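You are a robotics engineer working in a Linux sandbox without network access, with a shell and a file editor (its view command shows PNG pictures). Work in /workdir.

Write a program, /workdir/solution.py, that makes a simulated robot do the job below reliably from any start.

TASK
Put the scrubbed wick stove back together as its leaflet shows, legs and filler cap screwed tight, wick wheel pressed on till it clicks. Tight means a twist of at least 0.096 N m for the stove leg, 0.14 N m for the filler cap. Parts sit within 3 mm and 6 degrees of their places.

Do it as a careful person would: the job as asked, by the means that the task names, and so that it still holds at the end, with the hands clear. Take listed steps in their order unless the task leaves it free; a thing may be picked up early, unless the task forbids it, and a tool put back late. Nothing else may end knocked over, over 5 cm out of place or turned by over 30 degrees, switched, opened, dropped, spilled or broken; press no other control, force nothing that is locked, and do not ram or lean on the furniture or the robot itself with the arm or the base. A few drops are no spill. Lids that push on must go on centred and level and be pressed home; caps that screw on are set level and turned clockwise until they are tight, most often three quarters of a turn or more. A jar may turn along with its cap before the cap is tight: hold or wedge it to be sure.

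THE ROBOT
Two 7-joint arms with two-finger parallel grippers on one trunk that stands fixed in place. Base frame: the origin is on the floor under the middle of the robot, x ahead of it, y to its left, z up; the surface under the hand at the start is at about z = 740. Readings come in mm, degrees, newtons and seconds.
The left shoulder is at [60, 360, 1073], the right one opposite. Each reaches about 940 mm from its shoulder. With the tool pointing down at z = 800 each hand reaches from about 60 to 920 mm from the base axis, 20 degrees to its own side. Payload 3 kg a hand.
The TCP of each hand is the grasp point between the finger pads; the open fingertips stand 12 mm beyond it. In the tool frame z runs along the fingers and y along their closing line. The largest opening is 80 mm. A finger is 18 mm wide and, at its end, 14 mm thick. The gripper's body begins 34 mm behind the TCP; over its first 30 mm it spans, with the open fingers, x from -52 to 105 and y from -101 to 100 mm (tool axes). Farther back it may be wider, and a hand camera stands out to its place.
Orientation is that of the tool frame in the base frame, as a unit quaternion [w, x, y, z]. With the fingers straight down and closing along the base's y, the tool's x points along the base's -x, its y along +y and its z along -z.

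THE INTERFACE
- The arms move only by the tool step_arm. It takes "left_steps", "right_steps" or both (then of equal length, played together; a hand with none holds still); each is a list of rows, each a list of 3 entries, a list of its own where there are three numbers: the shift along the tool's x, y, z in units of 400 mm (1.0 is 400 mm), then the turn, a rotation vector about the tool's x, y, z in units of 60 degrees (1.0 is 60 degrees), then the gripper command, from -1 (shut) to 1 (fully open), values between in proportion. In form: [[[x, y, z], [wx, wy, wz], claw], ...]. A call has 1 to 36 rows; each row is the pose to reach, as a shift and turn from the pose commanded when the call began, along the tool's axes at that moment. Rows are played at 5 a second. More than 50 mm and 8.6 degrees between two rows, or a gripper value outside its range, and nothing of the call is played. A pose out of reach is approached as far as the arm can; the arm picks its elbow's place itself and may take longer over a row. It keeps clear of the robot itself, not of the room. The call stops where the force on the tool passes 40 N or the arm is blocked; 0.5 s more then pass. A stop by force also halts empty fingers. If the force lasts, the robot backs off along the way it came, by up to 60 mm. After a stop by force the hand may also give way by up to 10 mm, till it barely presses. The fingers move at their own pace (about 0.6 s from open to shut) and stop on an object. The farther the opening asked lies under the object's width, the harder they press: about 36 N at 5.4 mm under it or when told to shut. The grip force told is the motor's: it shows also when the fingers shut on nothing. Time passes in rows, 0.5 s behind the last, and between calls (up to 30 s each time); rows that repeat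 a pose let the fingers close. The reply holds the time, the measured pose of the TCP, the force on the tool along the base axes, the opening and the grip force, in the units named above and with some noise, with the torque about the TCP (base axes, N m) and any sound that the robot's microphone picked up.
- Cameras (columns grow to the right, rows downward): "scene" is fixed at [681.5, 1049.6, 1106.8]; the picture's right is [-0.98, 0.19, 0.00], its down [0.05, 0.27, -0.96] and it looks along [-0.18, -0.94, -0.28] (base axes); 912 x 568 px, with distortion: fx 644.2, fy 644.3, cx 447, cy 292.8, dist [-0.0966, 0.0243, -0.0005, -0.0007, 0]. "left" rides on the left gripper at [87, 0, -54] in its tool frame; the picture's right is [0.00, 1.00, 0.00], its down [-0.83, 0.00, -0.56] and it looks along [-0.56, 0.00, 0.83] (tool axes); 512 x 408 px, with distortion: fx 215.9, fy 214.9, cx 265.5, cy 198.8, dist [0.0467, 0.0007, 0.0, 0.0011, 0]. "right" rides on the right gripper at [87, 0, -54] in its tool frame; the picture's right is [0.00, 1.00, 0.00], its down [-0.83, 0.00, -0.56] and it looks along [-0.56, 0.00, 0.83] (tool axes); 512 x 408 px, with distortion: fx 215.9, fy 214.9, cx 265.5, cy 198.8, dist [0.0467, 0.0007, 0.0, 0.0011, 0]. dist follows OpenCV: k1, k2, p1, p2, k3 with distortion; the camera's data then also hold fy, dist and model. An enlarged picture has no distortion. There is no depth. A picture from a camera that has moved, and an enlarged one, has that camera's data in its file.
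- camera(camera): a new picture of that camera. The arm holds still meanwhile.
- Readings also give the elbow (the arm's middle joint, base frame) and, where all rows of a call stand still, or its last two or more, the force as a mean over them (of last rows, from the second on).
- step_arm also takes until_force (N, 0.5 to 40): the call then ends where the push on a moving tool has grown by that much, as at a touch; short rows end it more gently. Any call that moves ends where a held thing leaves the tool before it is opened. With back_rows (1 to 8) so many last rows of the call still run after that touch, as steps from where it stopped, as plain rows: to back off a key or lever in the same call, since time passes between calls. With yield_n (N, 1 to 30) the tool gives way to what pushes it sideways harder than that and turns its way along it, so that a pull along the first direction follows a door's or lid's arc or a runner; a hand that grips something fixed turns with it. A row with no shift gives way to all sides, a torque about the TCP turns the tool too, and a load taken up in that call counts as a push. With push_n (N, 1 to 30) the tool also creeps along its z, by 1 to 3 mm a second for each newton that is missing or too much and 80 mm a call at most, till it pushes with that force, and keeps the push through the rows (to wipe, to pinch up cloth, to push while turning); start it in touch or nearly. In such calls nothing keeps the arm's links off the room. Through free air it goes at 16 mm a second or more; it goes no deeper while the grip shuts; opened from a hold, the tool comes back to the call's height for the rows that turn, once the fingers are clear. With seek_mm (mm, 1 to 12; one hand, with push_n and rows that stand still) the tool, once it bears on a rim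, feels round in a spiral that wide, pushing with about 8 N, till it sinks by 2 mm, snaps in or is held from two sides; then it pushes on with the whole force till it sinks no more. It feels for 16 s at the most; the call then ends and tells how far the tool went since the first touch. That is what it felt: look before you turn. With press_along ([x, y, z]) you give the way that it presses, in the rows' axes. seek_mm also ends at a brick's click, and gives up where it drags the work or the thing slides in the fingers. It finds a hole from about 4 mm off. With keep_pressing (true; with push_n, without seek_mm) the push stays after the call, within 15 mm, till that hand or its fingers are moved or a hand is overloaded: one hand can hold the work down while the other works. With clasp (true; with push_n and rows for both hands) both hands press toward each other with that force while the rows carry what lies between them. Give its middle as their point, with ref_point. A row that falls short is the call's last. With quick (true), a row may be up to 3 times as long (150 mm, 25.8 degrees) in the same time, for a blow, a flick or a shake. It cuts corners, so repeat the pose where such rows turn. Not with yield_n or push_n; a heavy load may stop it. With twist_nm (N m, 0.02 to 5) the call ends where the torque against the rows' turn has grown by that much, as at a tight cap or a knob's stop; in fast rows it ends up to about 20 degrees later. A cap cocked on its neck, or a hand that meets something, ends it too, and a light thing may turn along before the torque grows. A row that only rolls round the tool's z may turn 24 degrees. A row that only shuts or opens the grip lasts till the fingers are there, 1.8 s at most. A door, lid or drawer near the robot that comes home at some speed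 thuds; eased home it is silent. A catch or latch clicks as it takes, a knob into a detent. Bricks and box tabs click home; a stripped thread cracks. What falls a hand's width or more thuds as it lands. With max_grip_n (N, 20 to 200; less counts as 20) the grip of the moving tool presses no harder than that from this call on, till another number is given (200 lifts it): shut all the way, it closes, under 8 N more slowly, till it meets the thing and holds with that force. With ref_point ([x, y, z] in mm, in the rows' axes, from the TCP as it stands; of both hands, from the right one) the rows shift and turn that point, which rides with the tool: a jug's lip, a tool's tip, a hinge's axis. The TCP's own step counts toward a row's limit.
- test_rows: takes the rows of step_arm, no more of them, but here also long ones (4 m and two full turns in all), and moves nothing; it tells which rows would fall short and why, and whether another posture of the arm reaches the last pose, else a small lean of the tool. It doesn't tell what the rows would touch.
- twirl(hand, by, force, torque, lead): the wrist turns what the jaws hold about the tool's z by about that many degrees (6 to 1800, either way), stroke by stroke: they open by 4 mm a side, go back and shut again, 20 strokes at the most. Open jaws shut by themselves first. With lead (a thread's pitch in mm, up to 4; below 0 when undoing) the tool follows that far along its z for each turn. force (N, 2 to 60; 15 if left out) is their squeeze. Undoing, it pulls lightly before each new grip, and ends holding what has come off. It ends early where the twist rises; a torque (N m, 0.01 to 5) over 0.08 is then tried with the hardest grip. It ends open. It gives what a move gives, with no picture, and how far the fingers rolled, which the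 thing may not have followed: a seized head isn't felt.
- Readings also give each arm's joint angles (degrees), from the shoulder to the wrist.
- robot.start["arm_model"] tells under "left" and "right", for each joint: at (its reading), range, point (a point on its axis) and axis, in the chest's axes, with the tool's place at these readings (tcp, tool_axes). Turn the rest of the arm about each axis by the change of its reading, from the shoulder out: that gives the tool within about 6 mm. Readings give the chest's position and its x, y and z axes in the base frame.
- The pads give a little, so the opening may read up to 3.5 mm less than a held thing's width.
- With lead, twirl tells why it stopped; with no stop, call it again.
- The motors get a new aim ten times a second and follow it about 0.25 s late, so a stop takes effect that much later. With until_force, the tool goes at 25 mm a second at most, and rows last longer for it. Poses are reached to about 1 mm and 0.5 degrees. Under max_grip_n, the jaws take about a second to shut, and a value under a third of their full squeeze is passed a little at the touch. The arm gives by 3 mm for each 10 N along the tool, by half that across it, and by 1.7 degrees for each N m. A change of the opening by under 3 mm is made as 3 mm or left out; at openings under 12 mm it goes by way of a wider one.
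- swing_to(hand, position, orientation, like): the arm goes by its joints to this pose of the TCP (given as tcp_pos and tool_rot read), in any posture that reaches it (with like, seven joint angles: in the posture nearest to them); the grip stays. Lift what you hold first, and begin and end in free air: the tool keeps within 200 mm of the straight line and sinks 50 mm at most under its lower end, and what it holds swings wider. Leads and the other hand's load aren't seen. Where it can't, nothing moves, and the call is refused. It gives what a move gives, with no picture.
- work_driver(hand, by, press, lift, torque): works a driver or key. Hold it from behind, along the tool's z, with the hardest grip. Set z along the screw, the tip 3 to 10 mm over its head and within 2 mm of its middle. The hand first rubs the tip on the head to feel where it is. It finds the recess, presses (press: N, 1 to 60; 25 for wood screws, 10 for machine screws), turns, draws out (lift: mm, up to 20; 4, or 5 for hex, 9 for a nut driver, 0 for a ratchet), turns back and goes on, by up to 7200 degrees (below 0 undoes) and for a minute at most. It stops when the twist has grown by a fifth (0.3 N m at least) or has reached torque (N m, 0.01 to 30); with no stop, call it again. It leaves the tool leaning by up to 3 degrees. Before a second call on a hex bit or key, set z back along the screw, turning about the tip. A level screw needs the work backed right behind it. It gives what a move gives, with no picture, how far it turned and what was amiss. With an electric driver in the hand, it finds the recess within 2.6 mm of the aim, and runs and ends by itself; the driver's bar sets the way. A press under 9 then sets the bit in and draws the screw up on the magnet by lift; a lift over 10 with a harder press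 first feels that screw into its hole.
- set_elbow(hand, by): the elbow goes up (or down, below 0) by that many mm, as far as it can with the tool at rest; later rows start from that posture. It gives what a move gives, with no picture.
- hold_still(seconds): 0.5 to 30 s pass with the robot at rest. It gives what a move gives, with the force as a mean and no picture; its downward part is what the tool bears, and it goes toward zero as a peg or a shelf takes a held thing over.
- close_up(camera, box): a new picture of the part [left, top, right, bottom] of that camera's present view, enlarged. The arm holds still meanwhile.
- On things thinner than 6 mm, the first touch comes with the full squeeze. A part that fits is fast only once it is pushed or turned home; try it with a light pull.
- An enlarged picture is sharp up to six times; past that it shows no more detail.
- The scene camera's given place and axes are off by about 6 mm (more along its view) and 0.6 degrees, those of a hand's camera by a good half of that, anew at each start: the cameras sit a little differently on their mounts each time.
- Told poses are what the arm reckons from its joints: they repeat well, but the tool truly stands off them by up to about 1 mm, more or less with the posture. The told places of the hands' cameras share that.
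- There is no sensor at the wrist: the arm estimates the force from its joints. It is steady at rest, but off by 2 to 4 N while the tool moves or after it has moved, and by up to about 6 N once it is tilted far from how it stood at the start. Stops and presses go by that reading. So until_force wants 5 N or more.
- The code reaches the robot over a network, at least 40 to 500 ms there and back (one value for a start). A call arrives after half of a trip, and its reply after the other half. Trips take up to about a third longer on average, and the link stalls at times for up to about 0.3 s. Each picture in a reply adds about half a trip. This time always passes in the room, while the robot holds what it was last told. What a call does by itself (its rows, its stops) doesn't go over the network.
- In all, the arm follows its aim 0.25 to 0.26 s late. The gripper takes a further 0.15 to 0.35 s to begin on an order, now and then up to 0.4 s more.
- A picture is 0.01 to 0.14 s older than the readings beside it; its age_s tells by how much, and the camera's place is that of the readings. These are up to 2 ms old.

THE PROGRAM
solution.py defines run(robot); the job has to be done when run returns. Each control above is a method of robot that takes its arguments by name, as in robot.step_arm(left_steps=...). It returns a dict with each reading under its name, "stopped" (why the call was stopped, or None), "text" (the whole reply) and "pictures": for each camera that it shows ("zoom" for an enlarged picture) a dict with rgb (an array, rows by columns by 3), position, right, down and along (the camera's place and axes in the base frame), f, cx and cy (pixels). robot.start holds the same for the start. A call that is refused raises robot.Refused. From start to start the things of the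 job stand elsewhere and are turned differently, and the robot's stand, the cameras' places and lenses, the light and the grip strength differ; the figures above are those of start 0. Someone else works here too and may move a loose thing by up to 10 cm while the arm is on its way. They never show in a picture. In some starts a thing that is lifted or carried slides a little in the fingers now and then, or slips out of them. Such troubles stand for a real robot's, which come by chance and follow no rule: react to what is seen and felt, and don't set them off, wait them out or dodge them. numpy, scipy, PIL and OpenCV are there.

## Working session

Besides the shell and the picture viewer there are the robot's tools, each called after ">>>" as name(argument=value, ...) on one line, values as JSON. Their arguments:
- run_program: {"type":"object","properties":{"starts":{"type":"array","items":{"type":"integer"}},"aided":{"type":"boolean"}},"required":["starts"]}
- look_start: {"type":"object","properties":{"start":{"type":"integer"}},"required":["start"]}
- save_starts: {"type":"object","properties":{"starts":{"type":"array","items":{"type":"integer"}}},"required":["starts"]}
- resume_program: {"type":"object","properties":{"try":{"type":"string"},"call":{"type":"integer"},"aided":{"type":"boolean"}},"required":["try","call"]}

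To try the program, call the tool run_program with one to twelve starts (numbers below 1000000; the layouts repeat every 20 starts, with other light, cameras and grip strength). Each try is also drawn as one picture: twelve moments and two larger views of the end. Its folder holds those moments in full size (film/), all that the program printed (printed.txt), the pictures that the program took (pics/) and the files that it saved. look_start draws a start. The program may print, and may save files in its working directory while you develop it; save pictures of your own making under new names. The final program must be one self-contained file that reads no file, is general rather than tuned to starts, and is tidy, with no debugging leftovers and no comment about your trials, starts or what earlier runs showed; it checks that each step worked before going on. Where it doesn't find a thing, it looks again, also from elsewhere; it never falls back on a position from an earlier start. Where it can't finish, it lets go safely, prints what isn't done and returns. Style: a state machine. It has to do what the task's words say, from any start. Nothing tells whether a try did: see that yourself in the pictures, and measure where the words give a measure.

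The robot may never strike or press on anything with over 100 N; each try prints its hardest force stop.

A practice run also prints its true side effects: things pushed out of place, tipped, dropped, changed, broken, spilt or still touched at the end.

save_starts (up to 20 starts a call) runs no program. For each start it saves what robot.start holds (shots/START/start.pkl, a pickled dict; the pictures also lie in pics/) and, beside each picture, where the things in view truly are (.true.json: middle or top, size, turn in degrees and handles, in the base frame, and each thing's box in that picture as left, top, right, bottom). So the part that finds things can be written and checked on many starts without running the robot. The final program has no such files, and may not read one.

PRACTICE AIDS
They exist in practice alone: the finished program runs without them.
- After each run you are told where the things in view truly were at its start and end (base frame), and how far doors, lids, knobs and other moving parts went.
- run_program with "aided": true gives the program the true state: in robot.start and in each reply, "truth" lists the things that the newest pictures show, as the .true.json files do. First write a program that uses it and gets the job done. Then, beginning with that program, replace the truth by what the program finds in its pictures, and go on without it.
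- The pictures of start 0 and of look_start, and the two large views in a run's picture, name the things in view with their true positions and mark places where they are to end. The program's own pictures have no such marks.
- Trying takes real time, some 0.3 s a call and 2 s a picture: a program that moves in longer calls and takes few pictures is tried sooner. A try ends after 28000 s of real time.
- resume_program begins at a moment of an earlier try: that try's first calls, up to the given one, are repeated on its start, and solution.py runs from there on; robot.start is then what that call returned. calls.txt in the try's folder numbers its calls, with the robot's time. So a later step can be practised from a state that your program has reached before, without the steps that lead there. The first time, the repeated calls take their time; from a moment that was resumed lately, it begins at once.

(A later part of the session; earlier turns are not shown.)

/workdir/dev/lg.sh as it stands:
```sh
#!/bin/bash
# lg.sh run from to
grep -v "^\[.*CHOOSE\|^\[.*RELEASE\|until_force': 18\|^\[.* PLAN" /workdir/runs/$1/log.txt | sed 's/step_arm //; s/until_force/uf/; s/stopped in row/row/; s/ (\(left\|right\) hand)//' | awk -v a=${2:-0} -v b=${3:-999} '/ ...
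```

>>> run_program(starts=[200,201,203,205,207,208,211,213,214,216,217,218])

```text
start 200: the program ran to its end; ended at 1763 s after 621 calls; force stops 0; side effects: none; picture: runs/025_start200/film.png
truly, at the start (base frame, mm): brass wick holder middle [534.0, 316.0, 770.0], turned -107.0 degrees; brass wick holder middle [570.0, 298.0, 770.0], turned 176.0 degrees; brass wick holder middle [510.0, 492.0, 760.0], turned -1.0 degrees; brass wick holder middle [458.0, 196.0, 770.0], turned 116.0 degrees; brass wick holder middle [426.0, 372.0, 760.0], turned 0.0 degrees; brass wick holder middle [519.0, 230.0, 770.0], turned -107.0 degrees; wick trough middle [525.0, -155.0, 762.0], turned -90.0 degrees; narrow flame sleeve middle [643.0, 227.0, 785.0], turned -118.0 degrees; wide flame sleeve middle [760.0, 154.0, 786.0], turned -113.0 degrees; chimney jacket middle [756.0, 5.0, 798.0], turned 93.0 degrees; flame spreader middle [495.0, -280.0, 762.0], turned -90.0 degrees; stove top plate middle [725.0, 421.0, 757.0], turned 89.0 degrees; pot stand middle [736.0, -364.0, 766.0], turned -4.0 degrees; fuel strainer middle [571.0, -273.0, 761.0], turned -128.0 degrees; stove leg middle [495.0, 350.0, 823.0], turned -90.0 degrees; stove leg middle [495.0, 400.0, 823.0], turned -90.0 degrees
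truly, at the end (base frame, mm): brass wick holder middle [554.0, 82.0, 822.0], turned -116.0 degrees; brass wick holder middle [555.0, 8.0, 822.0], turned 177.0 degrees; brass wick holder middle [523.0, 63.0, 822.0], turned -31.0 degrees; brass wick holder middle [587.0, 27.0, 822.0], turned 122.0 degrees; brass wick holder middle [523.0, 26.0, 822.0], turned 5.0 degrees; brass wick holder middle [587.0, 63.0, 822.0], turned -123.0 degrees; wick trough middle [555.0, 44.0, 834.0], turned -29.0 degrees; narrow flame sleeve middle [555.0, 44.0, 861.0], turned -109.0 degrees; wide flame sleeve middle [555.0, 45.0, 862.0], turned -119.0 degrees; chimney jacket middle [555.0, 45.0, 874.0], turned 75.0 degrees; flame spreader middle [555.0, 45.0, 901.0], turned -86.0 degrees; stove top plate middle [554.0, 45.0, 945.0], turned 150.0 degrees; pot stand middle [555.0, 45.0, 956.0], turned -30.0 degrees; stove leg middle [644.0, 45.0, 875.0], turned -84.0 degrees; stove leg middle [510.0, -33.0, 875.0], turned -88.0 degrees; stove leg middle [509.0, 123.0, 875.0], turned -84.0 degrees

start 201: the program ran to its end; ended at 1597 s after 639 calls; force stops 0; side effects: none; picture: runs/025_start201/film.png
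truly, at the start (base frame, mm): brass wick holder middle [328.0, 168.0, 760.0], turned 158.0 degrees; brass wick holder middle [361.0, 161.0, 770.0], turned 97.0 degrees; brass wick holder middle [326.0, 273.0, 760.0], turned -153.0 degrees; brass wick holder middle [343.0, 219.0, 770.0], turned 47.0 degrees; brass wick holder middle [411.0, 93.0, 770.0], turned -176.0 degrees; brass wick holder middle [383.0, 344.0, 760.0], turned -60.0 degrees; wick trough middle [425.0, -305.0, 762.0], turned -90.0 degrees; narrow flame sleeve middle [656.0, -137.0, 785.0], turned 8.0 degrees; wide flame sleeve middle [675.0, 34.0, 786.0], turned -164.0 degrees; chimney jacket middle [625.0, -250.0, 798.0], turned -90.0 degrees; flame spreader middle [378.0, -415.0, 762.0], turned -178.0 degrees; stove top plate middle [595.0, 259.0, 757.0], turned -90.0 degrees; pot stand middle [685.0, -470.0, 766.0], turned -13.0 degrees; fuel strainer middle [350.0, -540.0, 761.0], turned 38.0 degrees; stove leg middle [395.0, 200.0, 823.0], turned -90.0 degrees; stove leg middle [395.0, 250.0, 823.0], turned -90.0 degrees
truly, at the end (base frame, mm): brass wick holder middle [485.0, -86.0, 822.0], turned 160.0 degrees; brass wick holder middle [453.0, -142.0, 822.0], turned 97.0 degrees; brass wick holder middle [485.0, -123.0, 822.0], turned -175.0 degrees; brass wick holder middle [421.0, -124.0, 822.0], turned -124.0 degrees; wick trough middle [452.0, -105.0, 834.0], turned -150.0 degrees; narrow flame sleeve middle [453.0, -105.0, 861.0], turned -37.0 degrees; wide flame sleeve middle [452.0, -106.0, 862.0], turned -116.0 degrees; chimney jacket middle [453.0, -105.0, 874.0], turned -85.0 degrees; flame spreader middle [452.0, -105.0, 901.0], turned 174.0 degrees; stove top plate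 middle [453.0, -105.0, 945.0], turned -89.0 degrees; pot stand middle [454.0, -105.0, 956.0], turned -30.0 degrees; stove leg middle [408.0, -183.0, 875.0], turned -86.0 degrees; stove leg middle [543.0, -105.0, 875.0], turned -84.0 degrees; stove leg middle [408.0, -27.0, 875.0], turned -81.0 degrees; filler cap middle [370.0, -105.0, 820.0], turned 108.0 degrees; wick wheel middle [495.0, -177.0, 816.0], turned 112.0 degrees

start 203: the program ran to its end; ended at 2104 s after 846 calls; force stops 0; side effects: none; picture: runs/025_start203/film.png
truly, at the start (base frame, mm): brass wick holder middle [373.0, 123.0, 770.0], turned 14.0 degrees; brass wick holder middle [317.0, 217.0, 746.0], turned 94.0 degrees; brass wick holder middle [365.0, 223.0, 770.0], turned -147.0 degrees; brass wick holder middle [353.0, 166.0, 770.0], turned 52.0 degrees; brass wick holder middle [326.0, 120.0, 760.0], turned 171.0 degrees; brass wick holder middle [358.0, 397.0, 760.0], turned 98.0 degrees; wick trough middle [362.0, -291.0, 762.0], turned 165.0 degrees; narrow flame sleeve middle [623.0, -52.0, 785.0], turned -144.0 degrees; wide flame sleeve middle [642.0, 84.0, 786.0], turned 174.0 degrees; chimney jacket middle [648.0, -220.0, 798.0], turned 70.0 degrees; flame spreader middle [416.0, -503.0, 760.0], turned 21.0 degrees; stove top plate middle [599.0, 265.0, 757.0], turned -90.0 degrees; pot stand middle [648.0, -467.0, 765.0], turned 45.0 degrees; fuel strainer middle [488.0, -504.0, 751.0], turned -94.0 degrees; stove leg middle [395.0, 250.0, 823.0], turned -90.0 degrees; stove leg middle [395.0, 300.0, 823.0], turned -90.0 degrees
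truly, at the end (base frame, mm): brass wick holder middle [484.0, -74.0, 822.0], turned 18.0 degrees; brass wick holder middle [452.0, -19.0, 822.0], turned 92.0 degrees; brass wick holder middle [484.0, -37.0, 822.0], turned 171.0 degrees; brass wick holder middle [452.0, -93.0, 822.0], turned 8.0 degrees; wick trough middle [452.0, -56.0, 834.0], turned 150.0 degrees; narrow flame sleeve middle [452.0, -56.0, 861.0], turned 176.0 degrees; wide flame sleeve middle [452.0, -55.0, 862.0], turned 172.0 degrees; chimney jacket middle [452.0, -56.0, 874.0], turned 72.0 degrees; flame spreader middle [452.0, -55.0, 901.0], turned -38.0 degrees; stove top plate middle [452.0, -55.0, 945.0], turned -90.0 degrees; pot stand middle [453.0, -54.0, 956.0], turned -30.0 degrees; stove leg middle [542.0, -56.0, 875.0], turned -86.0 degrees; stove leg middle [407.0, 22.0, 875.0], turned -79.0 degrees; stove leg middle [407.0, -133.0, 875.0], turned -87.0 degrees; filler cap middle [369.0, -56.0, 820.0], turned -15.0 degrees; wick wheel middle [494.0, -128.0, 816.0], turned -168.0 degrees
pick: the wick holder has moved

start 205: the program ran to its end; ended at 1695 s after 691 calls; force stops 0; side effects: none; picture: runs/025_start205/film.png
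truly, at the start (base frame, mm): brass wick holder middle [679.0, 271.0, 770.0], turned -165.0 degrees; brass wick holder middle [651.0, 242.0, 770.0], turned -90.0 degrees; brass wick holder middle [603.0, 476.0, 770.0], turned -5.0 degrees; brass wick holder middle [630.0, 191.0, 770.0], turned 127.0 degrees; brass wick holder middle [507.0, 403.0, 770.0], turned -84.0 degrees; brass wick holder middle [688.0, 212.0, 770.0], turned -97.0 degrees; wick trough middle [575.0, -155.0, 762.0], turned -90.0 degrees; narrow flame sleeve middle [868.0, 19.0, 781.0], turned -87.0 degrees; wide flame sleeve middle [777.0, 244.0, 786.0], turned -172.0 degrees; chimney jacket middle [795.0, -100.0, 798.0], turned -94.0 degrees; flame spreader middle [589.0, -286.0, 762.0], turned 120.0 degrees; stove top plate middle [790.0, 435.0, 757.0], turned -89.0 degrees; pot stand middle [761.0, -288.0, 766.0], turned -176.0 degrees; fuel strainer middle [633.0, -408.0, 751.0], turned 106.0 degrees; stove leg middle [545.0, 350.0, 823.0], turned -90.0 degrees; stove leg middle [545.0, 400.0, 823.0], turned -90.0 degrees
truly, at the end (base frame, mm): brass wick holder middle [572.0, 27.0, 822.0], turned -164.0 degrees; brass wick holder middle [635.0, 27.0, 822.0], turned -84.0 degrees; brass wick holder middle [571.0, 63.0, 822.0], turned 4.0 degrees; brass wick holder middle [635.0, 64.0, 822.0], turned 132.0 degrees; brass wick holder middle [603.0, 82.0, 822.0], turned 157.0 degrees; brass wick holder middle [604.0, 8.0, 822.0], turned -98.0 degrees; wick trough middle [602.0, 45.0, 834.0], turned -150.0 degrees; narrow flame sleeve middle [602.0, 45.0, 861.0], turned -45.0 degrees; wide flame sleeve middle [603.0, 46.0, 862.0], turned 137.0 degrees; chimney jacket middle [602.0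, 45.0, 874.0], turned -92.0 degrees; flame spreader middle [603.0, 45.0, 901.0], turned 122.0 degrees; stove top plate middle [603.0, 44.0, 945.0], turned -90.0 degrees; pot stand middle [603.0, 45.0, 956.0], turned -150.0 degrees; stove leg middle [559.0, -33.0, 875.0], turned -78.0 degrees; stove leg middle [694.0, 46.0, 875.0], turned -85.0 degrees; stove leg middle [558.0, 123.0, 875.0], turned -75.0 degrees
pick: the pot stand has moved

start 207: the program ran to its end; ended at 1836 s after 653 calls; force stops 0; side effects: none; picture: runs/025_start207/film.png
truly, at the start (base frame, mm): brass wick holder middle [378.0, 177.0, 760.0], turned -127.0 degrees; brass wick holder middle [366.0, 148.0, 746.0], turned 88.0 degrees; brass wick holder middle [491.0, 282.0, 770.0], turned -39.0 degrees; brass wick holder middle [474.0, 339.0, 770.0], turned 164.0 degrees; brass wick holder middle [519.0, 221.0, 770.0], turned 8.0 degrees; brass wick holder middle [589.0, 75.0, 770.0], turned -77.0 degrees; wick trough middle [475.0, -255.0, 762.0], turned -90.0 degrees; narrow flame sleeve middle [698.0, -60.0, 785.0], turned -90.0 degrees; wide flame sleeve middle [704.0, 50.0, 786.0], turned 65.0 degrees; chimney jacket middle [731.0, -188.0, 798.0], turned 5.0 degrees; flame spreader middle [445.0, -380.0, 762.0], turned -90.0 degrees; stove top plate middle [627.0, 354.0, 757.0], turned 176.0 degrees; pot stand middle [716.0, -430.0, 766.0], turned -73.0 degrees; fuel strainer middle [587.0, -482.0, 761.0], turned 86.0 degrees; stove leg middle [445.0, 250.0, 823.0], turned -90.0 degrees; stove leg middle [445.0, 300.0, 823.0], turned -90.0 degrees
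truly, at the end (base frame, mm): brass wick holder middle [531.0, -35.0, 822.0], turned -116.0 degrees; brass wick holder middle [532.0, -72.0, 822.0], turned 140.0 degrees; brass wick holder middle [467.0, -37.0, 822.0], turned -11.0 degrees; brass wick holder middle [468.0, -74.0, 822.0], turned 156.0 degrees; brass wick holder middle [499.0, -18.0, 822.0], turned 9.0 degrees; brass wick holder middle [501.0, -91.0, 822.0], turned -74.0 degrees; wick trough middle [499.0, -54.0, 834.0], turned -148.0 degrees; narrow flame sleeve middle [499.0, -55.0, 861.0], turned -37.0 degrees; wide flame sleeve middle [499.0, -54.0, 862.0], turned 35.0 degrees; chimney jacket middle [500.0, -54.0, 874.0], turned -4.0 degrees; flame spreader middle [500.0, -55.0, 901.0], turned -90.0 degrees; stove top plate middle [501.0, -54.0, 945.0], turned 152.0 degrees; pot stand middle [501.0, -54.0, 956.0], turned -88.0 degrees; stove leg middle [590.0, -52.0, 875.0], turned -83.0 degrees; stove leg middle [453.0, 22.0, 875.0], turned -80.0 degrees; stove leg middle [457.0, -133.0, 875.0], turned -83.0 degrees

start 208: the program ran to its end; ended at 1649 s after 668 calls; force stops 0; side effects: none; picture: runs/025_start208/film.png
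truly, at the start (base frame, mm): brass wick holder middle [478.0, 210.0, 770.0], turned 72.0 degrees; brass wick holder middle [379.0, 319.0, 760.0], turned -173.0 degrees; brass wick holder middle [554.0, 133.0, 770.0], turned 49.0 degrees; brass wick holder middle [406.0, 144.0, 770.0], turned -42.0 degrees; brass wick holder middle [405.0, 261.0, 770.0], turned -145.0 degrees; brass wick holder middle [440.0, 409.0, 746.0], turned 180.0 degrees; wick trough middle [475.0, -255.0, 762.0], turned -90.0 degrees; narrow flame sleeve middle [762.0, -65.0, 783.0], turned 117.0 degrees; wide flame sleeve middle [678.0, 73.0, 786.0], turned -90.0 degrees; chimney jacket middle [675.0, -200.0, 798.0], turned -90.0 degrees; flame spreader middle [377.0, -493.0, 759.0], turned -6.0 degrees; stove top plate middle [632.0, 267.0, 757.0], turned -90.0 degrees; pot stand middle [701.0, -436.0, 766.0], turned -58.0 degrees; fuel strainer middle [513.0, -508.0, 751.0], turned 172.0 degrees; stove leg middle [445.0, 250.0, 823.0], turned -90.0 degrees; stove leg middle [445.0, 300.0, 823.0], turned -90.0 degrees
truly, at the end (base frame, mm): brass wick holder middle [471.0, -75.0, 822.0], turned 62.0 degrees; brass wick holder middle [535.0, -74.0, 822.0], turned 49.0 degrees; brass wick holder middle [503.0, -92.0, 822.0], turned -45.0 degrees; brass wick holder middle [534.0, -37.0, 822.0], turned 15.0 degrees; wick trough middle [502.0, -55.0, 834.0], turned -149.0 degrees; narrow flame sleeve middle [502.0, -56.0, 861.0], turned -39.0 degrees; wide flame sleeve middle [501.0, -55.0, 862.0], turned -92.0 degrees; chimney jacket middle [503.0, -56.0, 874.0], turned -94.0 degrees; flame spreader middle [503.0, -55.0, 901.0], turned -2.0 degrees; stove top plate middle [503.0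, -56.0, 945.0], turned -89.0 degrees; pot stand middle [503.0, -56.0, 956.0], turned -89.0 degrees; stove leg middle [459.0, -134.0, 875.0], turned -80.0 degrees; stove leg middle [593.0, -54.0, 875.0], turned -84.0 degrees; stove leg middle [457.0, 22.0, 875.0], turned -83.0 degrees; filler cap middle [420.0, -56.0, 820.0], turned -151.0 degrees; wick wheel middle [546.0, -128.0, 816.0], turned 113.0 degrees
pick: the fuel strainer has moved

start 211: the program ran to its end; ended at 1893 s after 734 calls; force stops 1, the hardest at 71 N; side effects: none; picture: runs/025_start211/film.png
truly, at the start (base frame, mm): brass wick holder middle [343.0, 332.0, 770.0], turned 155.0 degrees; brass wick holder middle [344.0, 240.0, 770.0], turned -59.0 degrees; brass wick holder middle [364.0, 202.0, 770.0], turned 31.0 degrees; brass wick holder middle [454.0, 195.0, 770.0], turned 54.0 degrees; brass wick holder middle [439.0, 271.0, 770.0], turned -50.0 degrees; brass wick holder middle [319.0, 147.0, 746.0], turned 91.0 degrees; wick trough middle [425.0, -205.0, 762.0], turned -90.0 degrees; narrow flame sleeve middle [612.0, -35.0, 785.0], turned -13.0 degrees; wide flame sleeve middle [691.0, 171.0, 786.0], turned -6.0 degrees; chimney jacket middle [571.0, -196.0, 798.0], turned 85.0 degrees; flame spreader middle [422.0, -327.0, 762.0], turned -62.0 degrees; stove top plate middle [579.0, 372.0, 757.0], turned 92.0 degrees; pot stand middle [582.0, -401.0, 766.0], turned 85.0 degrees; fuel strainer middle [350.0, -410.0, 761.0], turned -15.0 degrees; stove leg middle [395.0, 300.0, 823.0], turned -90.0 degrees; stove leg middle [395.0, 350.0, 823.0], turned -90.0 degrees
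truly, at the end (base frame, mm): brass wick holder middle [421.0, -24.0, 822.0], turned -103.0 degrees; brass wick holder middle [421.0, 13.0, 822.0], turned -50.0 degrees; brass wick holder middle [485.0, 13.0, 822.0], turned 35.0 degrees; brass wick holder middle [485.0, -23.0, 822.0], turned 73.0 degrees; brass wick holder middle [453.0, -43.0, 822.0], turned -77.0 degrees; brass wick holder middle [453.0, 31.0, 822.0], turned -124.0 degrees; wick trough middle [452.0, -5.0, 834.0], turned -90.0 degrees; narrow flame sleeve middle [453.0, -5.0, 861.0], turned -30.0 degrees; wide flame sleeve middle [452.0, -5.0, 862.0], turned -4.0 degrees; chimney jacket middle [452.0, -5.0, 874.0], turned 83.0 degrees; flame spreader middle [453.0, -5.0, 901.0], turned -61.0 degrees; stove top plate middle [453.0, -5.0, 945.0], turned 31.0 degrees; pot stand middle [453.0, -5.0, 956.0], turned 90.0 degrees; stove leg middle [543.0, -4.0, 875.0], turned -87.0 degrees; stove leg middle [409.0, -84.0, 875.0], turned -83.0 degrees; stove leg middle [407.0, 72.0, 875.0], turned -86.0 degrees
pick: stopped in row 1 (left hand): the force on the tool passed its limit at 71 N (the readings are from after the stop); the commanded pose is now the measured one

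start 213: the program ran to its end; ended at 1505 s after 582 calls; force stops 0; side effects: none; picture: runs/025_start213/film.png
truly, at the start (base frame, mm): brass wick holder middle [491.0, 156.0, 770.0], turned -34.0 degrees; brass wick holder middle [479.0, 314.0, 770.0], turned 43.0 degrees; brass wick holder middle [425.0, 335.0, 770.0], turned 83.0 degrees; brass wick holder middle [363.0, 331.0, 770.0], turned -108.0 degrees; brass wick holder middle [447.0, 130.0, 770.0], turned 19.0 degrees; brass wick holder middle [461.0, 214.0, 770.0], turned 104.0 degrees; wick trough middle [425.0, -205.0, 762.0], turned -90.0 degrees; narrow flame sleeve middle [651.0, 17.0, 785.0], turned 160.0 degrees; wide flame sleeve middle [628.0, 123.0, 786.0], turned -90.0 degrees; chimney jacket middle [625.0, -150.0, 798.0], turned -90.0 degrees; stove top plate middle [617.0, 329.0, 757.0], turned -94.0 degrees; pot stand middle [660.0, -380.0, 766.0], turned -177.0 degrees; stove leg middle [395.0, 300.0, 823.0], turned -90.0 degrees; stove leg middle [395.0, 350.0, 823.0], turned -90.0 degrees; stove leg middle [395.0, 400.0, 823.0], turned -90.0 degrees; filler cap middle [447.0, -363.0, 761.0], turned 124.0 degrees
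truly, at the end (base frame, mm): brass wick holder middle [491.0, 156.0, 770.0], turned -34.0 degrees; brass wick holder middle [479.0, 314.0, 770.0], turned 43.0 degrees; brass wick holder middle [425.0, 335.0, 770.0], turned 83.0 degrees; brass wick holder middle [363.0, 331.0, 770.0], turned -108.0 degrees; brass wick holder middle [447.0, 130.0, 770.0], turned 19.0 degrees; brass wick holder middle [461.0, 214.0, 770.0], turned 104.0 degrees; wick trough middle [425.0, -205.0, 762.0], turned -90.0 degrees; narrow flame sleeve middle [651.0, 17.0, 785.0], turned 160.0 degrees; wide flame sleeve middle [628.0, 123.0, 786.0], turned -90.0 degrees; chimney jacket middle [625.0, -150.0, 798.0], turned -90.0 degrees; flame spreader middle [332.0, -342.0, 760.0], turned 104.0 degrees; stove top plate middle [617.0, 329.0, 757.0], turned -94.0 degrees; pot stand middle [660.0, -380.0, 766.0], turned -177.0 degrees; fuel strainer middle [373.0, -5.0, 816.0], turned -67.0 degrees; stove leg middle [395.0, 300.0, 823.0], turned -90.0 degrees; stove leg middle [395.0, 350.0, 823.0], turned -90.0 degrees
release: the left hand met something
fasten: the wick wheel did not click
fasten: the wick wheel did not click
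fasten: the wick wheel did not click
fasten: the wick wheel did not click
fasten: the wick wheel did not click
fasten: the wick wheel did not click
fasten: the wick wheel did not click
fasten: the wick wheel did not click
fasten: the wick wheel did not click
not done: 1 x wick wheel
not done: 1 x filler cap
not done: 6 x wick holder
not done: 1 x wick trough
not done: 3 x leg
not done: 1 x narrow sleeve
not done: 1 x wide sleeve
not done: 1 x jacket
not done: 1 x flame spreader
not done: 1 x top plate
not done: 1 x pot stand

start 214: the program ran to its end; ended at 1757 s after 639 calls; force stops 0; side effects: none; picture: runs/025_start214/film.png
truly, at the start (base frame, mm): brass wick holder middle [430.0, 164.0, 760.0], turned 21.0 degrees; brass wick holder middle [484.0, 317.0, 770.0], turned 7.0 degrees; brass wick holder middle [578.0, 240.0, 770.0], turned -119.0 degrees; brass wick holder middle [569.0, 210.0, 770.0], turned -32.0 degrees; brass wick holder middle [526.0, 491.0, 760.0], turned -25.0 degrees; brass wick holder middle [533.0, 393.0, 770.0], turned -76.0 degrees; wick trough middle [525.0, -155.0, 762.0], turned -90.0 degrees; narrow flame sleeve middle [796.0, 72.0, 785.0], turned -132.0 degrees; wide flame sleeve middle [728.0, 173.0, 786.0], turned -90.0 degrees; chimney jacket middle [725.0, -100.0, 798.0], turned -90.0 degrees; flame spreader middle [447.0, -284.0, 762.0], turned 119.0 degrees; stove top plate middle [720.0, 436.0, 757.0], turned 129.0 degrees; pot stand middle [693.0, -329.0, 766.0], turned 94.0 degrees; fuel strainer middle [447.0, -384.0, 761.0], turned 58.0 degrees; stove leg middle [495.0, 350.0, 823.0], turned -90.0 degrees; stove leg middle [495.0, 400.0, 823.0], turned -90.0 degrees
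truly, at the end (base frame, mm): brass wick holder middle [587.0, 26.0, 822.0], turned 25.0 degrees; brass wick holder middle [522.0, 63.0, 822.0], turned 6.0 degrees; brass wick holder middle [554.0, 7.0, 822.0], turned -121.0 degrees; brass wick holder middle [586.0, 63.0, 822.0], turned -28.0 degrees; brass wick holder middle [523.0, 26.0, 822.0], turned -56.0 degrees; brass wick holder middle [554.0, 81.0, 822.0], turned -63.0 degrees; wick trough middle [555.0, 45.0, 834.0], turned -89.0 degrees; narrow flame sleeve middle [555.0, 45.0, 861.0], turned -129.0 degrees; wide flame sleeve middle [555.0, 45.0, 862.0], turned -82.0 degrees; chimney jacket middle [555.0, 45.0, 874.0], turned -89.0 degrees; flame spreader middle [555.0, 45.0, 901.0], turned 118.0 degrees; stove top plate middle [554.0, 44.0, 945.0], turned 151.0 degrees; pot stand middle [555.0, 44.0, 956.0], turned 90.0 degrees; stove leg middle [644.0, 45.0, 875.0], turned -95.0 degrees; stove leg middle [510.0, -34.0, 875.0], turned -76.0 degrees; stove leg middle [508.0, 122.0, 875.0], turned -86.0 degrees

start 216: the program ran to its end; ended at 1788 s after 716 calls; force stops 0; side effects: none; picture: runs/025_start216/film.png
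truly, at the start (base frame, mm): brass wick holder middle [462.0, 324.0, 770.0], turned 93.0 degrees; brass wick holder middle [446.0, 119.0, 770.0], turned 52.0 degrees; brass wick holder middle [443.0, 351.0, 770.0], turned 168.0 degrees; brass wick holder middle [538.0, 242.0, 770.0], turned -93.0 degrees; brass wick holder middle [419.0, 259.0, 746.0], turned -79.0 degrees; brass wick holder middle [506.0, 83.0, 770.0], turned 15.0 degrees; wick trough middle [525.0, -255.0, 762.0], turned -90.0 degrees; narrow flame sleeve middle [756.0, -87.0, 785.0], turned -80.0 degrees; wide flame sleeve middle [783.0, 63.0, 786.0], turned -111.0 degrees; chimney jacket middle [725.0, -200.0, 798.0], turned -90.0 degrees; flame spreader middle [560.0, -406.0, 762.0], turned -89.0 degrees; stove top plate middle [685.0, 309.0, 757.0], turned -83.0 degrees; pot stand middle [776.0, -408.0, 766.0], turned -89.0 degrees; fuel strainer middle [600.0, -505.0, 751.0], turned 68.0 degrees; stove leg middle [495.0, 250.0, 823.0], turned -90.0 degrees; stove leg middle [495.0, 300.0, 823.0], turned -90.0 degrees
truly, at the end (base frame, mm): brass wick holder middle [553.0, -92.0, 822.0], turned -130.0 degrees; brass wick holder middle [521.0, -73.0, 822.0], turned 50.0 degrees; brass wick holder middle [521.0, -37.0, 822.0], turned 149.0 degrees; brass wick holder middle [553.0, -19.0, 822.0], turned -6.0 degrees; brass wick holder middle [585.0, -37.0, 822.0], turned 13.0 degrees; wick trough middle [554.0, -56.0, 834.0], turned -31.0 degrees; narrow flame sleeve middle [555.0, -56.0, 861.0], turned -78.0 degrees; wide flame sleeve middle [554.0, -55.0, 862.0], turned -112.0 degrees; chimney jacket middle [555.0, -56.0, 874.0], turned -89.0 degrees; flame spreader middle [554.0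, -56.0, 901.0], turned -88.0 degrees; stove top plate middle [554.0, -55.0, 945.0], turned -90.0 degrees; pot stand middle [554.0, -55.0, 956.0], turned -90.0 degrees; stove leg middle [509.0, 23.0, 875.0], turned -89.0 degrees; stove leg middle [508.0, -133.0, 875.0], turned -83.0 degrees; stove leg middle [643.0, -56.0, 875.0], turned -80.0 degrees; filler cap middle [470.0, -55.0, 820.0], turned -159.0 degrees

start 217: the program ran to its end; ended at 1737 s after 696 calls; force stops 0; side effects: none; picture: runs/025_start217/film.png
truly, at the start (base frame, mm): brass wick holder middle [513.0, 372.0, 770.0], turned -3.0 degrees; brass wick holder middle [604.0, 275.0, 770.0], turned -16.0 degrees; brass wick holder middle [586.0, 414.0, 770.0], turned -122.0 degrees; brass wick holder middle [513.0, 187.0, 770.0], turned 121.0 degrees; brass wick holder middle [546.0, 133.0, 770.0], turned 178.0 degrees; brass wick holder middle [588.0, 382.0, 770.0], turned -16.0 degrees; wick trough middle [524.0, -190.0, 762.0], turned 1.0 degrees; narrow flame sleeve middle [772.0, -21.0, 785.0], turned 20.0 degrees; wide flame sleeve middle [778.0, 123.0, 786.0], turned -90.0 degrees; chimney jacket middle [775.0, -150.0, 798.0], turned -90.0 degrees; flame spreader middle [545.0, -330.0, 762.0], turned -90.0 degrees; stove top plate middle [763.0, 401.0, 757.0], turned -19.0 degrees; pot stand middle [759.0, -368.0, 766.0], turned 119.0 degrees; fuel strainer middle [596.0, -439.0, 761.0], turned -172.0 degrees; stove leg middle [545.0, 300.0, 823.0], turned -90.0 degrees; stove leg middle [545.0, 350.0, 823.0], turned -90.0 degrees
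truly, at the end (base frame, mm): brass wick holder middle [634.0, -23.0, 822.0], turned -3.0 degrees; brass wick holder middle [571.0, 14.0, 822.0], turned -24.0 degrees; brass wick holder middle [603.0, -42.0, 822.0], turned -122.0 degrees; brass wick holder middle [571.0, -24.0, 822.0], turned 136.0 degrees; brass wick holder middle [602.0, 33.0, 822.0], turned 177.0 degrees; brass wick holder middle [634.0, 14.0, 822.0], turned 2.0 degrees; wick trough middle [603.0, -5.0, 834.0], turned -30.0 degrees; narrow flame sleeve middle [604.0, -5.0, 861.0], turned 101.0 degrees; wide flame sleeve middle [603.0, -4.0, 862.0], turned -86.0 degrees; chimney jacket middle [603.0, -5.0, 874.0], turned -88.0 degrees; flame spreader middle [603.0, -5.0, 901.0], turned -89.0 degrees; stove top plate middle [604.0, -5.0, 945.0], turned 30.0 degrees; pot stand middle [604.0, -6.0, 956.0], turned 91.0 degrees; stove leg middle [558.0, -83.0, 875.0], turned -75.0 degrees; stove leg middle [557.0, 73.0, 875.0], turned -84.0 degrees; stove leg middle [693.0, -4.0, 875.0], turned -85.0 degrees
seat: the top plate does not go into its place

start 218: the program ran to its end; ended at 1578 s after 631 calls; force stops 0; side effects: none; picture: runs/025_start218/film.png
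truly, at the start (base frame, mm): brass wick holder middle [401.0, 317.0, 770.0], turned 86.0 degrees; brass wick holder middle [507.0, 188.0, 770.0], turned -65.0 degrees; brass wick holder middle [397.0, 153.0, 770.0], turned 111.0 degrees; brass wick holder middle [369.0, 269.0, 746.0], turned -87.0 degrees; brass wick holder middle [587.0, 164.0, 770.0], turned -21.0 degrees; brass wick holder middle [462.0, 214.0, 770.0], turned 1.0 degrees; wick trough middle [448.0, -214.0, 762.0], turned -7.0 degrees; narrow flame sleeve middle [730.0, 9.0, 785.0], turned 56.0 degrees; wide flame sleeve middle [678.0, 123.0, 786.0], turned -90.0 degrees; chimney jacket middle [675.0, -150.0, 798.0], turned -90.0 degrees; flame spreader middle [445.0, -330.0, 762.0], turned -90.0 degrees; stove top plate middle [632.0, 317.0, 757.0], turned -90.0 degrees; pot stand middle [670.0, -427.0, 766.0], turned 38.0 degrees; fuel strainer middle [493.0, -391.0, 761.0], turned -97.0 degrees; stove leg middle [445.0, 300.0, 823.0], turned -90.0 degrees; stove leg middle [445.0, 350.0, 823.0], turned -90.0 degrees
truly, at the end (base frame, mm): brass wick holder middle [536.0, 12.0, 822.0], turned -67.0 degrees; brass wick holder middle [535.0, -24.0, 822.0], turned 114.0 degrees; brass wick holder middle [503.0, -42.0, 822.0], turned -19.0 degrees; brass wick holder middle [471.0, -23.0, 822.0], turned -1.0 degrees; wick trough middle [504.0, -6.0, 834.0], turned -31.0 degrees; narrow flame sleeve middle [504.0, -7.0, 861.0], turned 56.0 degrees; wide flame sleeve middle [504.0, -6.0, 862.0], turned -90.0 degrees; chimney jacket middle [505.0, -7.0, 874.0], turned -87.0 degrees; flame spreader middle [505.0, -6.0, 901.0], turned -91.0 degrees; stove top plate middle [504.0, -5.0, 945.0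], turned -91.0 degrees; pot stand middle [505.0, -6.0, 956.0], turned 29.0 degrees; stove leg middle [594.0, -6.0, 875.0], turned -87.0 degrees; stove leg middle [457.0, -83.0, 875.0], turned -86.0 degrees; stove leg middle [460.0, 73.0, 875.0], turned -76.0 degrees; filler cap middle [421.0, -4.0, 820.0], turned 175.0 degrees; wick wheel middle [545.0, -79.0, 816.0], turned -175.0 degrees
```

```bash
cd /workdir; W=260 dev/lg.sh 025_start213 9 48 | grep -v "stove True\|set_elbow"
```

```text
[9] #100 t208 r646 VERIFY fuel strainer
    sits [-82.93  -0.22  53.82] tilt 0.0 support 0.95 CHOOSE
[11] #106 t226 r659 LOCATE wick wheel
    at [537.4  173.56 759.08] by [-0.01  0.07  0.7 ] tilt 0.0 like 0.89 9s
    #111 test_rows left hand would fall short: row 10, 11, 12, 17, 18, 19 (row 10: joint 7 at its end (1 is at the shoulder); short by 0.0 mm and 25.0 degrees; another p
    left cost 12.0 yaw -69>-50 lean 15>15 home True -> PICK
[13] #112 t236 r672 PICK wick wheel
    last look [ 0.44 -0.19 -0.  ] width 25.2 joints [  3.  25.  19. 138.  24.   9. -73.]
[14] #120 t261 r688 CARRY wick wheel
    #123 in hand: shift [ 0.02 -0.    0.19] turn [ 0.04  0.3  -0.  ] support 1.00
[15] #123 t266 r695 SEAT wick wheel
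    #126 in hand: shift [-0.02  0.02  0.04] turn [ 0.02  0.04 -0.  ] support 0.99
    #128 {'uf': 7} p[496.0, -77.9, 827.1] F[1.1, 0.1, 3.9] w25.2 
    left -0.9 side [ 0.34 -0.12] F [1.1 0.1 3.9]
[16] #128 t274 r707 FASTEN wick wheel
    #129 {'uf': 30} p[496.9, -79.0, 819.7] F[-1.7, 1.6, 25.9] w25.5 heard: snap
    left -8.2 side [ 1.28 -1.32] F [ 1.4 -1.1  0.7]
    #131 {'uf': 12} p[496.3, -78.2, 815.8] F[2.9, -0.8, 1.2] w37.4 row 3: touch
  !!!! the left hand met something
[18] #131 t284 r741 RECOVER wick wheel
    #133 {'uf': 25} p[495.7, -77.7, 875.4] F[1.7, -0.2, 0.3] w43.5 
[19] #133 t290 r749 SURVEY 
    p plate [617, 329, 756] 0 l0.80; jacket [625, -150, 798] 0 l0.80; t stand [660, -380, 764] 0 l0.91;  trough [425, -205, 760] 0 l0.85;  sleeve [628, 122, 785] 0 l0.75;  sleeve [652, 17, 784] 0 l0.60; preader [333, -341, 758] 24 l0.87; ler cap [447, -363, 76
[21] #165 t345 r825 LOCATE wick wheel
    at [497.35 -77.8  815.44] by [ 0.4  -0.39 -0.2 ] tilt 0.0 like 0.85 25s
    right cost 3.3 yaw 6>10 lean 0>0 home True -> PICK
[23] #170 t384 r852 PICK wick wheel
    last look [-0.53  0.03 -0.  ] width 24.5 joints [ 28.  21.   4. 133.  -4.  26.  30.]
[24] #177 t406 r869 FASTEN wick wheel
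    #178 {'uf': 30} p[497.1, -78.2, 822.5] F[-0.4, 1.1, 0.5] w24.5 row 15: touch
    #182 {'uf': 34} p[496.8, -78.5, 837.2] F[-0.3, -1.4, 1.5] w0.0 row 22: touch
  !!!! the wick wheel did not click
[25] #182 t421 r912 RECOVER wick wheel
    #184 {'uf': 25} p[496.4, -78.8, 896.9] F[1.1, 0.9, -3.4] w6.1 
[26] #184 t427 r925 SURVEY 
    p plate [617, 329, 756] 0 l0.82; jacket [625, -150, 798] 0 l0.76; t stand [660, -380, 764] 0 l0.88;  trough [425, -204, 760] 0 l0.88;  sleeve [628, 123, 785] 0 l0.72;  sleeve [651, 17, 784] 0 l0.68; preader [333, -341, 758] 24 l0.76; ler cap [447, -362, 76
[28] #215 t511 r1016 LOCATE wick wheel
    at [497.2  -77.7  815.49] by [-0.2  -0.13 -0.31] tilt 0.0 like 0.86 9s
    right cost 2.9 yaw 116>110 lean 0>0 home True -> PICK
[30] #220 t521 r1028 PICK wick wheel
    last look [-0.12 -0.78 -0.  ] width 24.5 joints [  7.  23.  24. 132. -20.  28. -69.]
[31] #227 t539 r1043 FASTEN wick wheel
    #228 {'uf': 30} p[496.9, -78.4, 822.5] F[-0.6, -0.6, 0.6] w24.5 row 14: touch
    #232 {'uf': 34} p[496.0, -78.3, 837.2] F[-0.2, -1.7, 0.9] w0.0 row 21: touch
  !!!! the wick wheel did not click
[32] #232 t554 r1079 RECOVER wick wheel
    #234 {'uf': 25} p[495.8, -78.4, 896.8] F[1.4, -1.2, -0.7] w6.1 
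[33] #234 t560 r1094 SURVEY 
    p plate [617, 328, 755] 0 l0.91; jacket [625, -149, 798] 0 l0.77; t stand [660, -380, 764] 0 l0.90;  trough [426, -205, 759] 0 l0.81;  sleeve [629, 122, 784] 0 l0.73;  sleeve [651, 16, 784] 0 l0.71; preader [333, -341, 759] 25 l0.83; ler cap [447, -363, 76
[35] #264 t625 r1156 LOCATE wick wheel
    at [496.85 -77.76 815.23] by [-0.65  0.21 -0.1 ] tilt 0.0 like 0.82 9s
    right cost 3.3 yaw 7>10 lean 0>0 home True -> PICK
[37] #269 t635 r1168 PICK wick wheel
    last look [ 0.09 -0.4   0.  ] width 24.5 joints [ 10.  22.  21. 133. -18.  27.  38.]
[38] #276 t656 r1186 FASTEN wick wheel
    #277 {'uf': 30} p[496.8, -78.4, 823.1] F[0.1, -0.6, -0.6] w24.5 row 13: touch
    #281 {'uf': 34} p[496.9, -78.0, 837.3] F[0.6, -1.4, 3.2] w0.0 row 23: touch
  !!!! the wick wheel did not click
[39] #281 t671 r1228 RECOVER wick wheel
    #283 {'uf': 25} p[495.9, -78.4, 896.5] F[3.0, 0.6, -1.1] w6.1 
[40] #283 t677 r1245 SURVEY 
    p plate [617, 328, 755] 0 l0.90; jacket [625, -150, 798] 0 l0.77; t stand [660, -380, 764] 0 l0.89;  trough [425, -204, 761] 0 l0.86;  sleeve [628, 122, 785] 0 l0.77;  sleeve [651, 17, 784] 0 l0.70; preader [333, -341, 759] 25 l0.83; ler cap [447, -362, 76
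[42] #313 t761 r1345 LOCATE wick wheel
    at [496.91 -78.24 815.4 ] by [-0.2   0.06 -0.36] tilt 0.0 like 0.85 9s
    right cost 3.3 yaw 6>10 lean 0>0 home True -> PICK
[44] #318 t771 r1360 PICK wick wheel
    last look [-0.36  0.01  0.  ] width 24.5 joints [ 18.  21.  14. 133. -11.  26.  34.]
[45] #325 t793 r1380 FASTEN wick wheel
    #326 {'uf': 30} p[495.7, -78.6, 823.6] F[-0.1, -1.9, 1.5] w24.5 row 14: touch
    #330 {'uf': 34} p[495.9, -78.0, 837.3] F[0.6, 0.9, 2.3] w0.0 row 22: touch
  !!!! the wick wheel did not click
[46] #330 t808 r1423 RECOVER wick wheel
    #332 {'uf': 25} p[496.3, -78.4, 896.5] F[0.8, 0.3, -0.1] w6.1 
[47] #332 t814 r1438 SURVEY 
    p plate [617, 329, 756] 0 l0.86; jacket [625, -150, 798] 0 l0.79; t stand [660, -380, 764] 0 l0.89;  trough [425, -205, 760] 0 l0.85;  sleeve [629, 122, 784] 0 l0.73;  sleeve [651, 16, 783] 0 l0.65; preader [333, -341, 758] 24 l0.88; ler cap [447, -363, 76
```

```bash
cd /workdir; grep -n "71 N" runs/025_start211/log.txt | head -2 | cut -c1-300; n=$(grep -n "71 N" runs/025_start211/log.txt | head -1 | cut -d: -f1); sed -n "$((n-14)),$((n+22))p" runs/025_start211/log.txt | cut -c1-250; grep -l "leant\|hardest press" runs/025*/log.txt
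```

```text
40:    #118 step_arm {} p[401.3, 222.6, 772.6] F[-0.5, -0.6, -0.2] w25.0 stops so far: 1, the hardest at 71 N | stopped in row 1 (left hand): the force on the tool passed its limit at 71 N (the readings are from after the stop)
41:  !!!! stopped in row 1 (left hand): the force on the tool passed its limit at 71 N (the readings are from after the stop); the commanded pose is now the measured one
    stove True [-0.46 -0.05] yaw 0.00 support 0.98
    #98 step_arm {'until_force': 7} p[371.2, -4.9, 831.8] F[-1.1, -0.4, -1.1] w20.8 
    left -0.3 side [-0.29 -0.13] F [-1.1 -0.4 -1.1]
[8] #98 t178 r506 RELEASE fuel strainer
[9] #100 t182 r509 VERIFY fuel strainer
    stove True [ 0.1  -0.18] yaw -0.19 support 1.00
    sits [-83.21  -0.07  54.08] tilt 0.0 support 0.96 CHOOSE
[10] #104 t189 r517 CHOOSE 
    #106 set_elbow {'hand': 'right', 'by': 7.06} p[447.6, -425.1, 1279.9] F[-1.3, -1.2, -2.0] w33.8 
[11] #106 t198 r523 LOCATE wick wheel
    at [402.09 222.83 759.35] by [-0.59 -0.92  2.04] tilt 0.0 like 0.92 10s
[12] #110 t207 r533 PLAN wick wheel
    left cost 5.9 yaw -109>-110 lean 0>0 home True -> PICK
[13] #111 t207 r537 PICK wick wheel
    #118 step_arm {} p[401.3, 222.6, 772.6] F[-0.5, -0.6, -0.2] w25.0 stops so far: 1, the hardest at 71 N | stopped in row 1 (left hand): the force on the tool passed its limit at 71 N (the readings are from after the stop)
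  !!!! stopped in row 1 (left hand): the force on the tool passed its limit at 71 N (the readings are from after the stop); the commanded pose is now the measured one
[14] #118 t224 r566 RECOVER wick wheel
    #119 step_arm {} p[401.3, 222.6, 772.6] F[-0.3, -0.2, -0.9] w31.0 stops so far: 1, the hardest at 71 N
    #120 step_arm {'until_force': 25} p[400.8, 223.1, 832.1] F[-1.2, -0.8, -0.1] w31.0 stops so far: 1, the hardest at 71 N
[15] #120 t230 r576 SURVEY 
    #121 step_arm {} p[417.6, -5.4, 1092.8] F[-0.3, -0.2, -0.5] w80.0 stops so far: 1, the hardest at 71 N
    #123 step_arm {} p[436.2, 166.6, 1092.0] F[-1.4, -0.4, -0.6] w80.0 stops so far: 1, the hardest at 71 N
    #125 step_arm {} p[415.5, 335.2, 1092.3] F[-0.3, -0.1, -1.6] w80.0 stops so far: 1, the hardest at 71 N
    #127 step_arm {} p[447.3, 455.2, 1091.2] F[-0.5, -0.4, -0.3] w80.0 stops so far: 1, the hardest at 71 N
    #129 step_arm {} p[556.6, 305.6, 1092.8] F[-1.7, 0.0, -0.6] w80.0 stops so far: 1, the hardest at 71 N
    #131 step_arm {} p[556.4, 115.8, 1092.1] F[-0.2, 0.2, 0.3] w80.0 stops so far: 1, the hardest at 71 N
    #133 step_arm {} p[556.9, -64.4, 1092.5] F[0.3, -0.8, 0.2] w80.0 stops so far: 1, the hardest at 71 N
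    #135 step_arm {} p[452.1, 415.7, 1281.8] F[-0.4, -2.0, -0.6] w80.0 stops so far: 1, the hardest at 71 N
    #136 step_arm {} p[421.5, -6.9, 1083.0] F[-0.3, -1.4, -1.0] w79.7 stops so far: 1, the hardest at 71 N
    #138 step_arm {} p[443.1, -178.7, 1082.8] F[-0.8, 0.5, -0.1] w79.7 stops so far: 1, the hardest at 71 N
    #139 set_elbow {'hand': 'right', 'by': 8.72} p[443.2, -178.4, 1082.8] F[0.0, 0.8, -0.6] w79.7 stops so far: 1, the hardest at 71 N
    #141 step_arm {} p[420.8, -347.4, 1083.4] F[-1.7, 0.9, -1.8] w79.7 stops so far: 1, the hardest at 71 N
    #143 step_arm {} p[452.2, -468.0, 1084.0] F[-1.0, -0.6, -2.9] w79.7 stops so far: 1, the hardest at 71 N
    #145 step_arm {} p[562.9, -316.7, 1081.9] F[0.4, -0.9, -2.0] w79.7 stops so far: 1, the hardest at 71 N
    #147 step_arm {} p[562.3, -128.4, 1084.5] F[-1.1, -1.6, -2.2] w79.7 stops so far: 1, the hardest at 71 N
    #149 step_arm {} p[562.1, 52.5, 1082.8] F[-0.6, -1.2, -1.5] w79.7 stops so far: 1, the hardest at 71 N
    stove True [0.65 0.37] yaw -0.16 support 0.80
```

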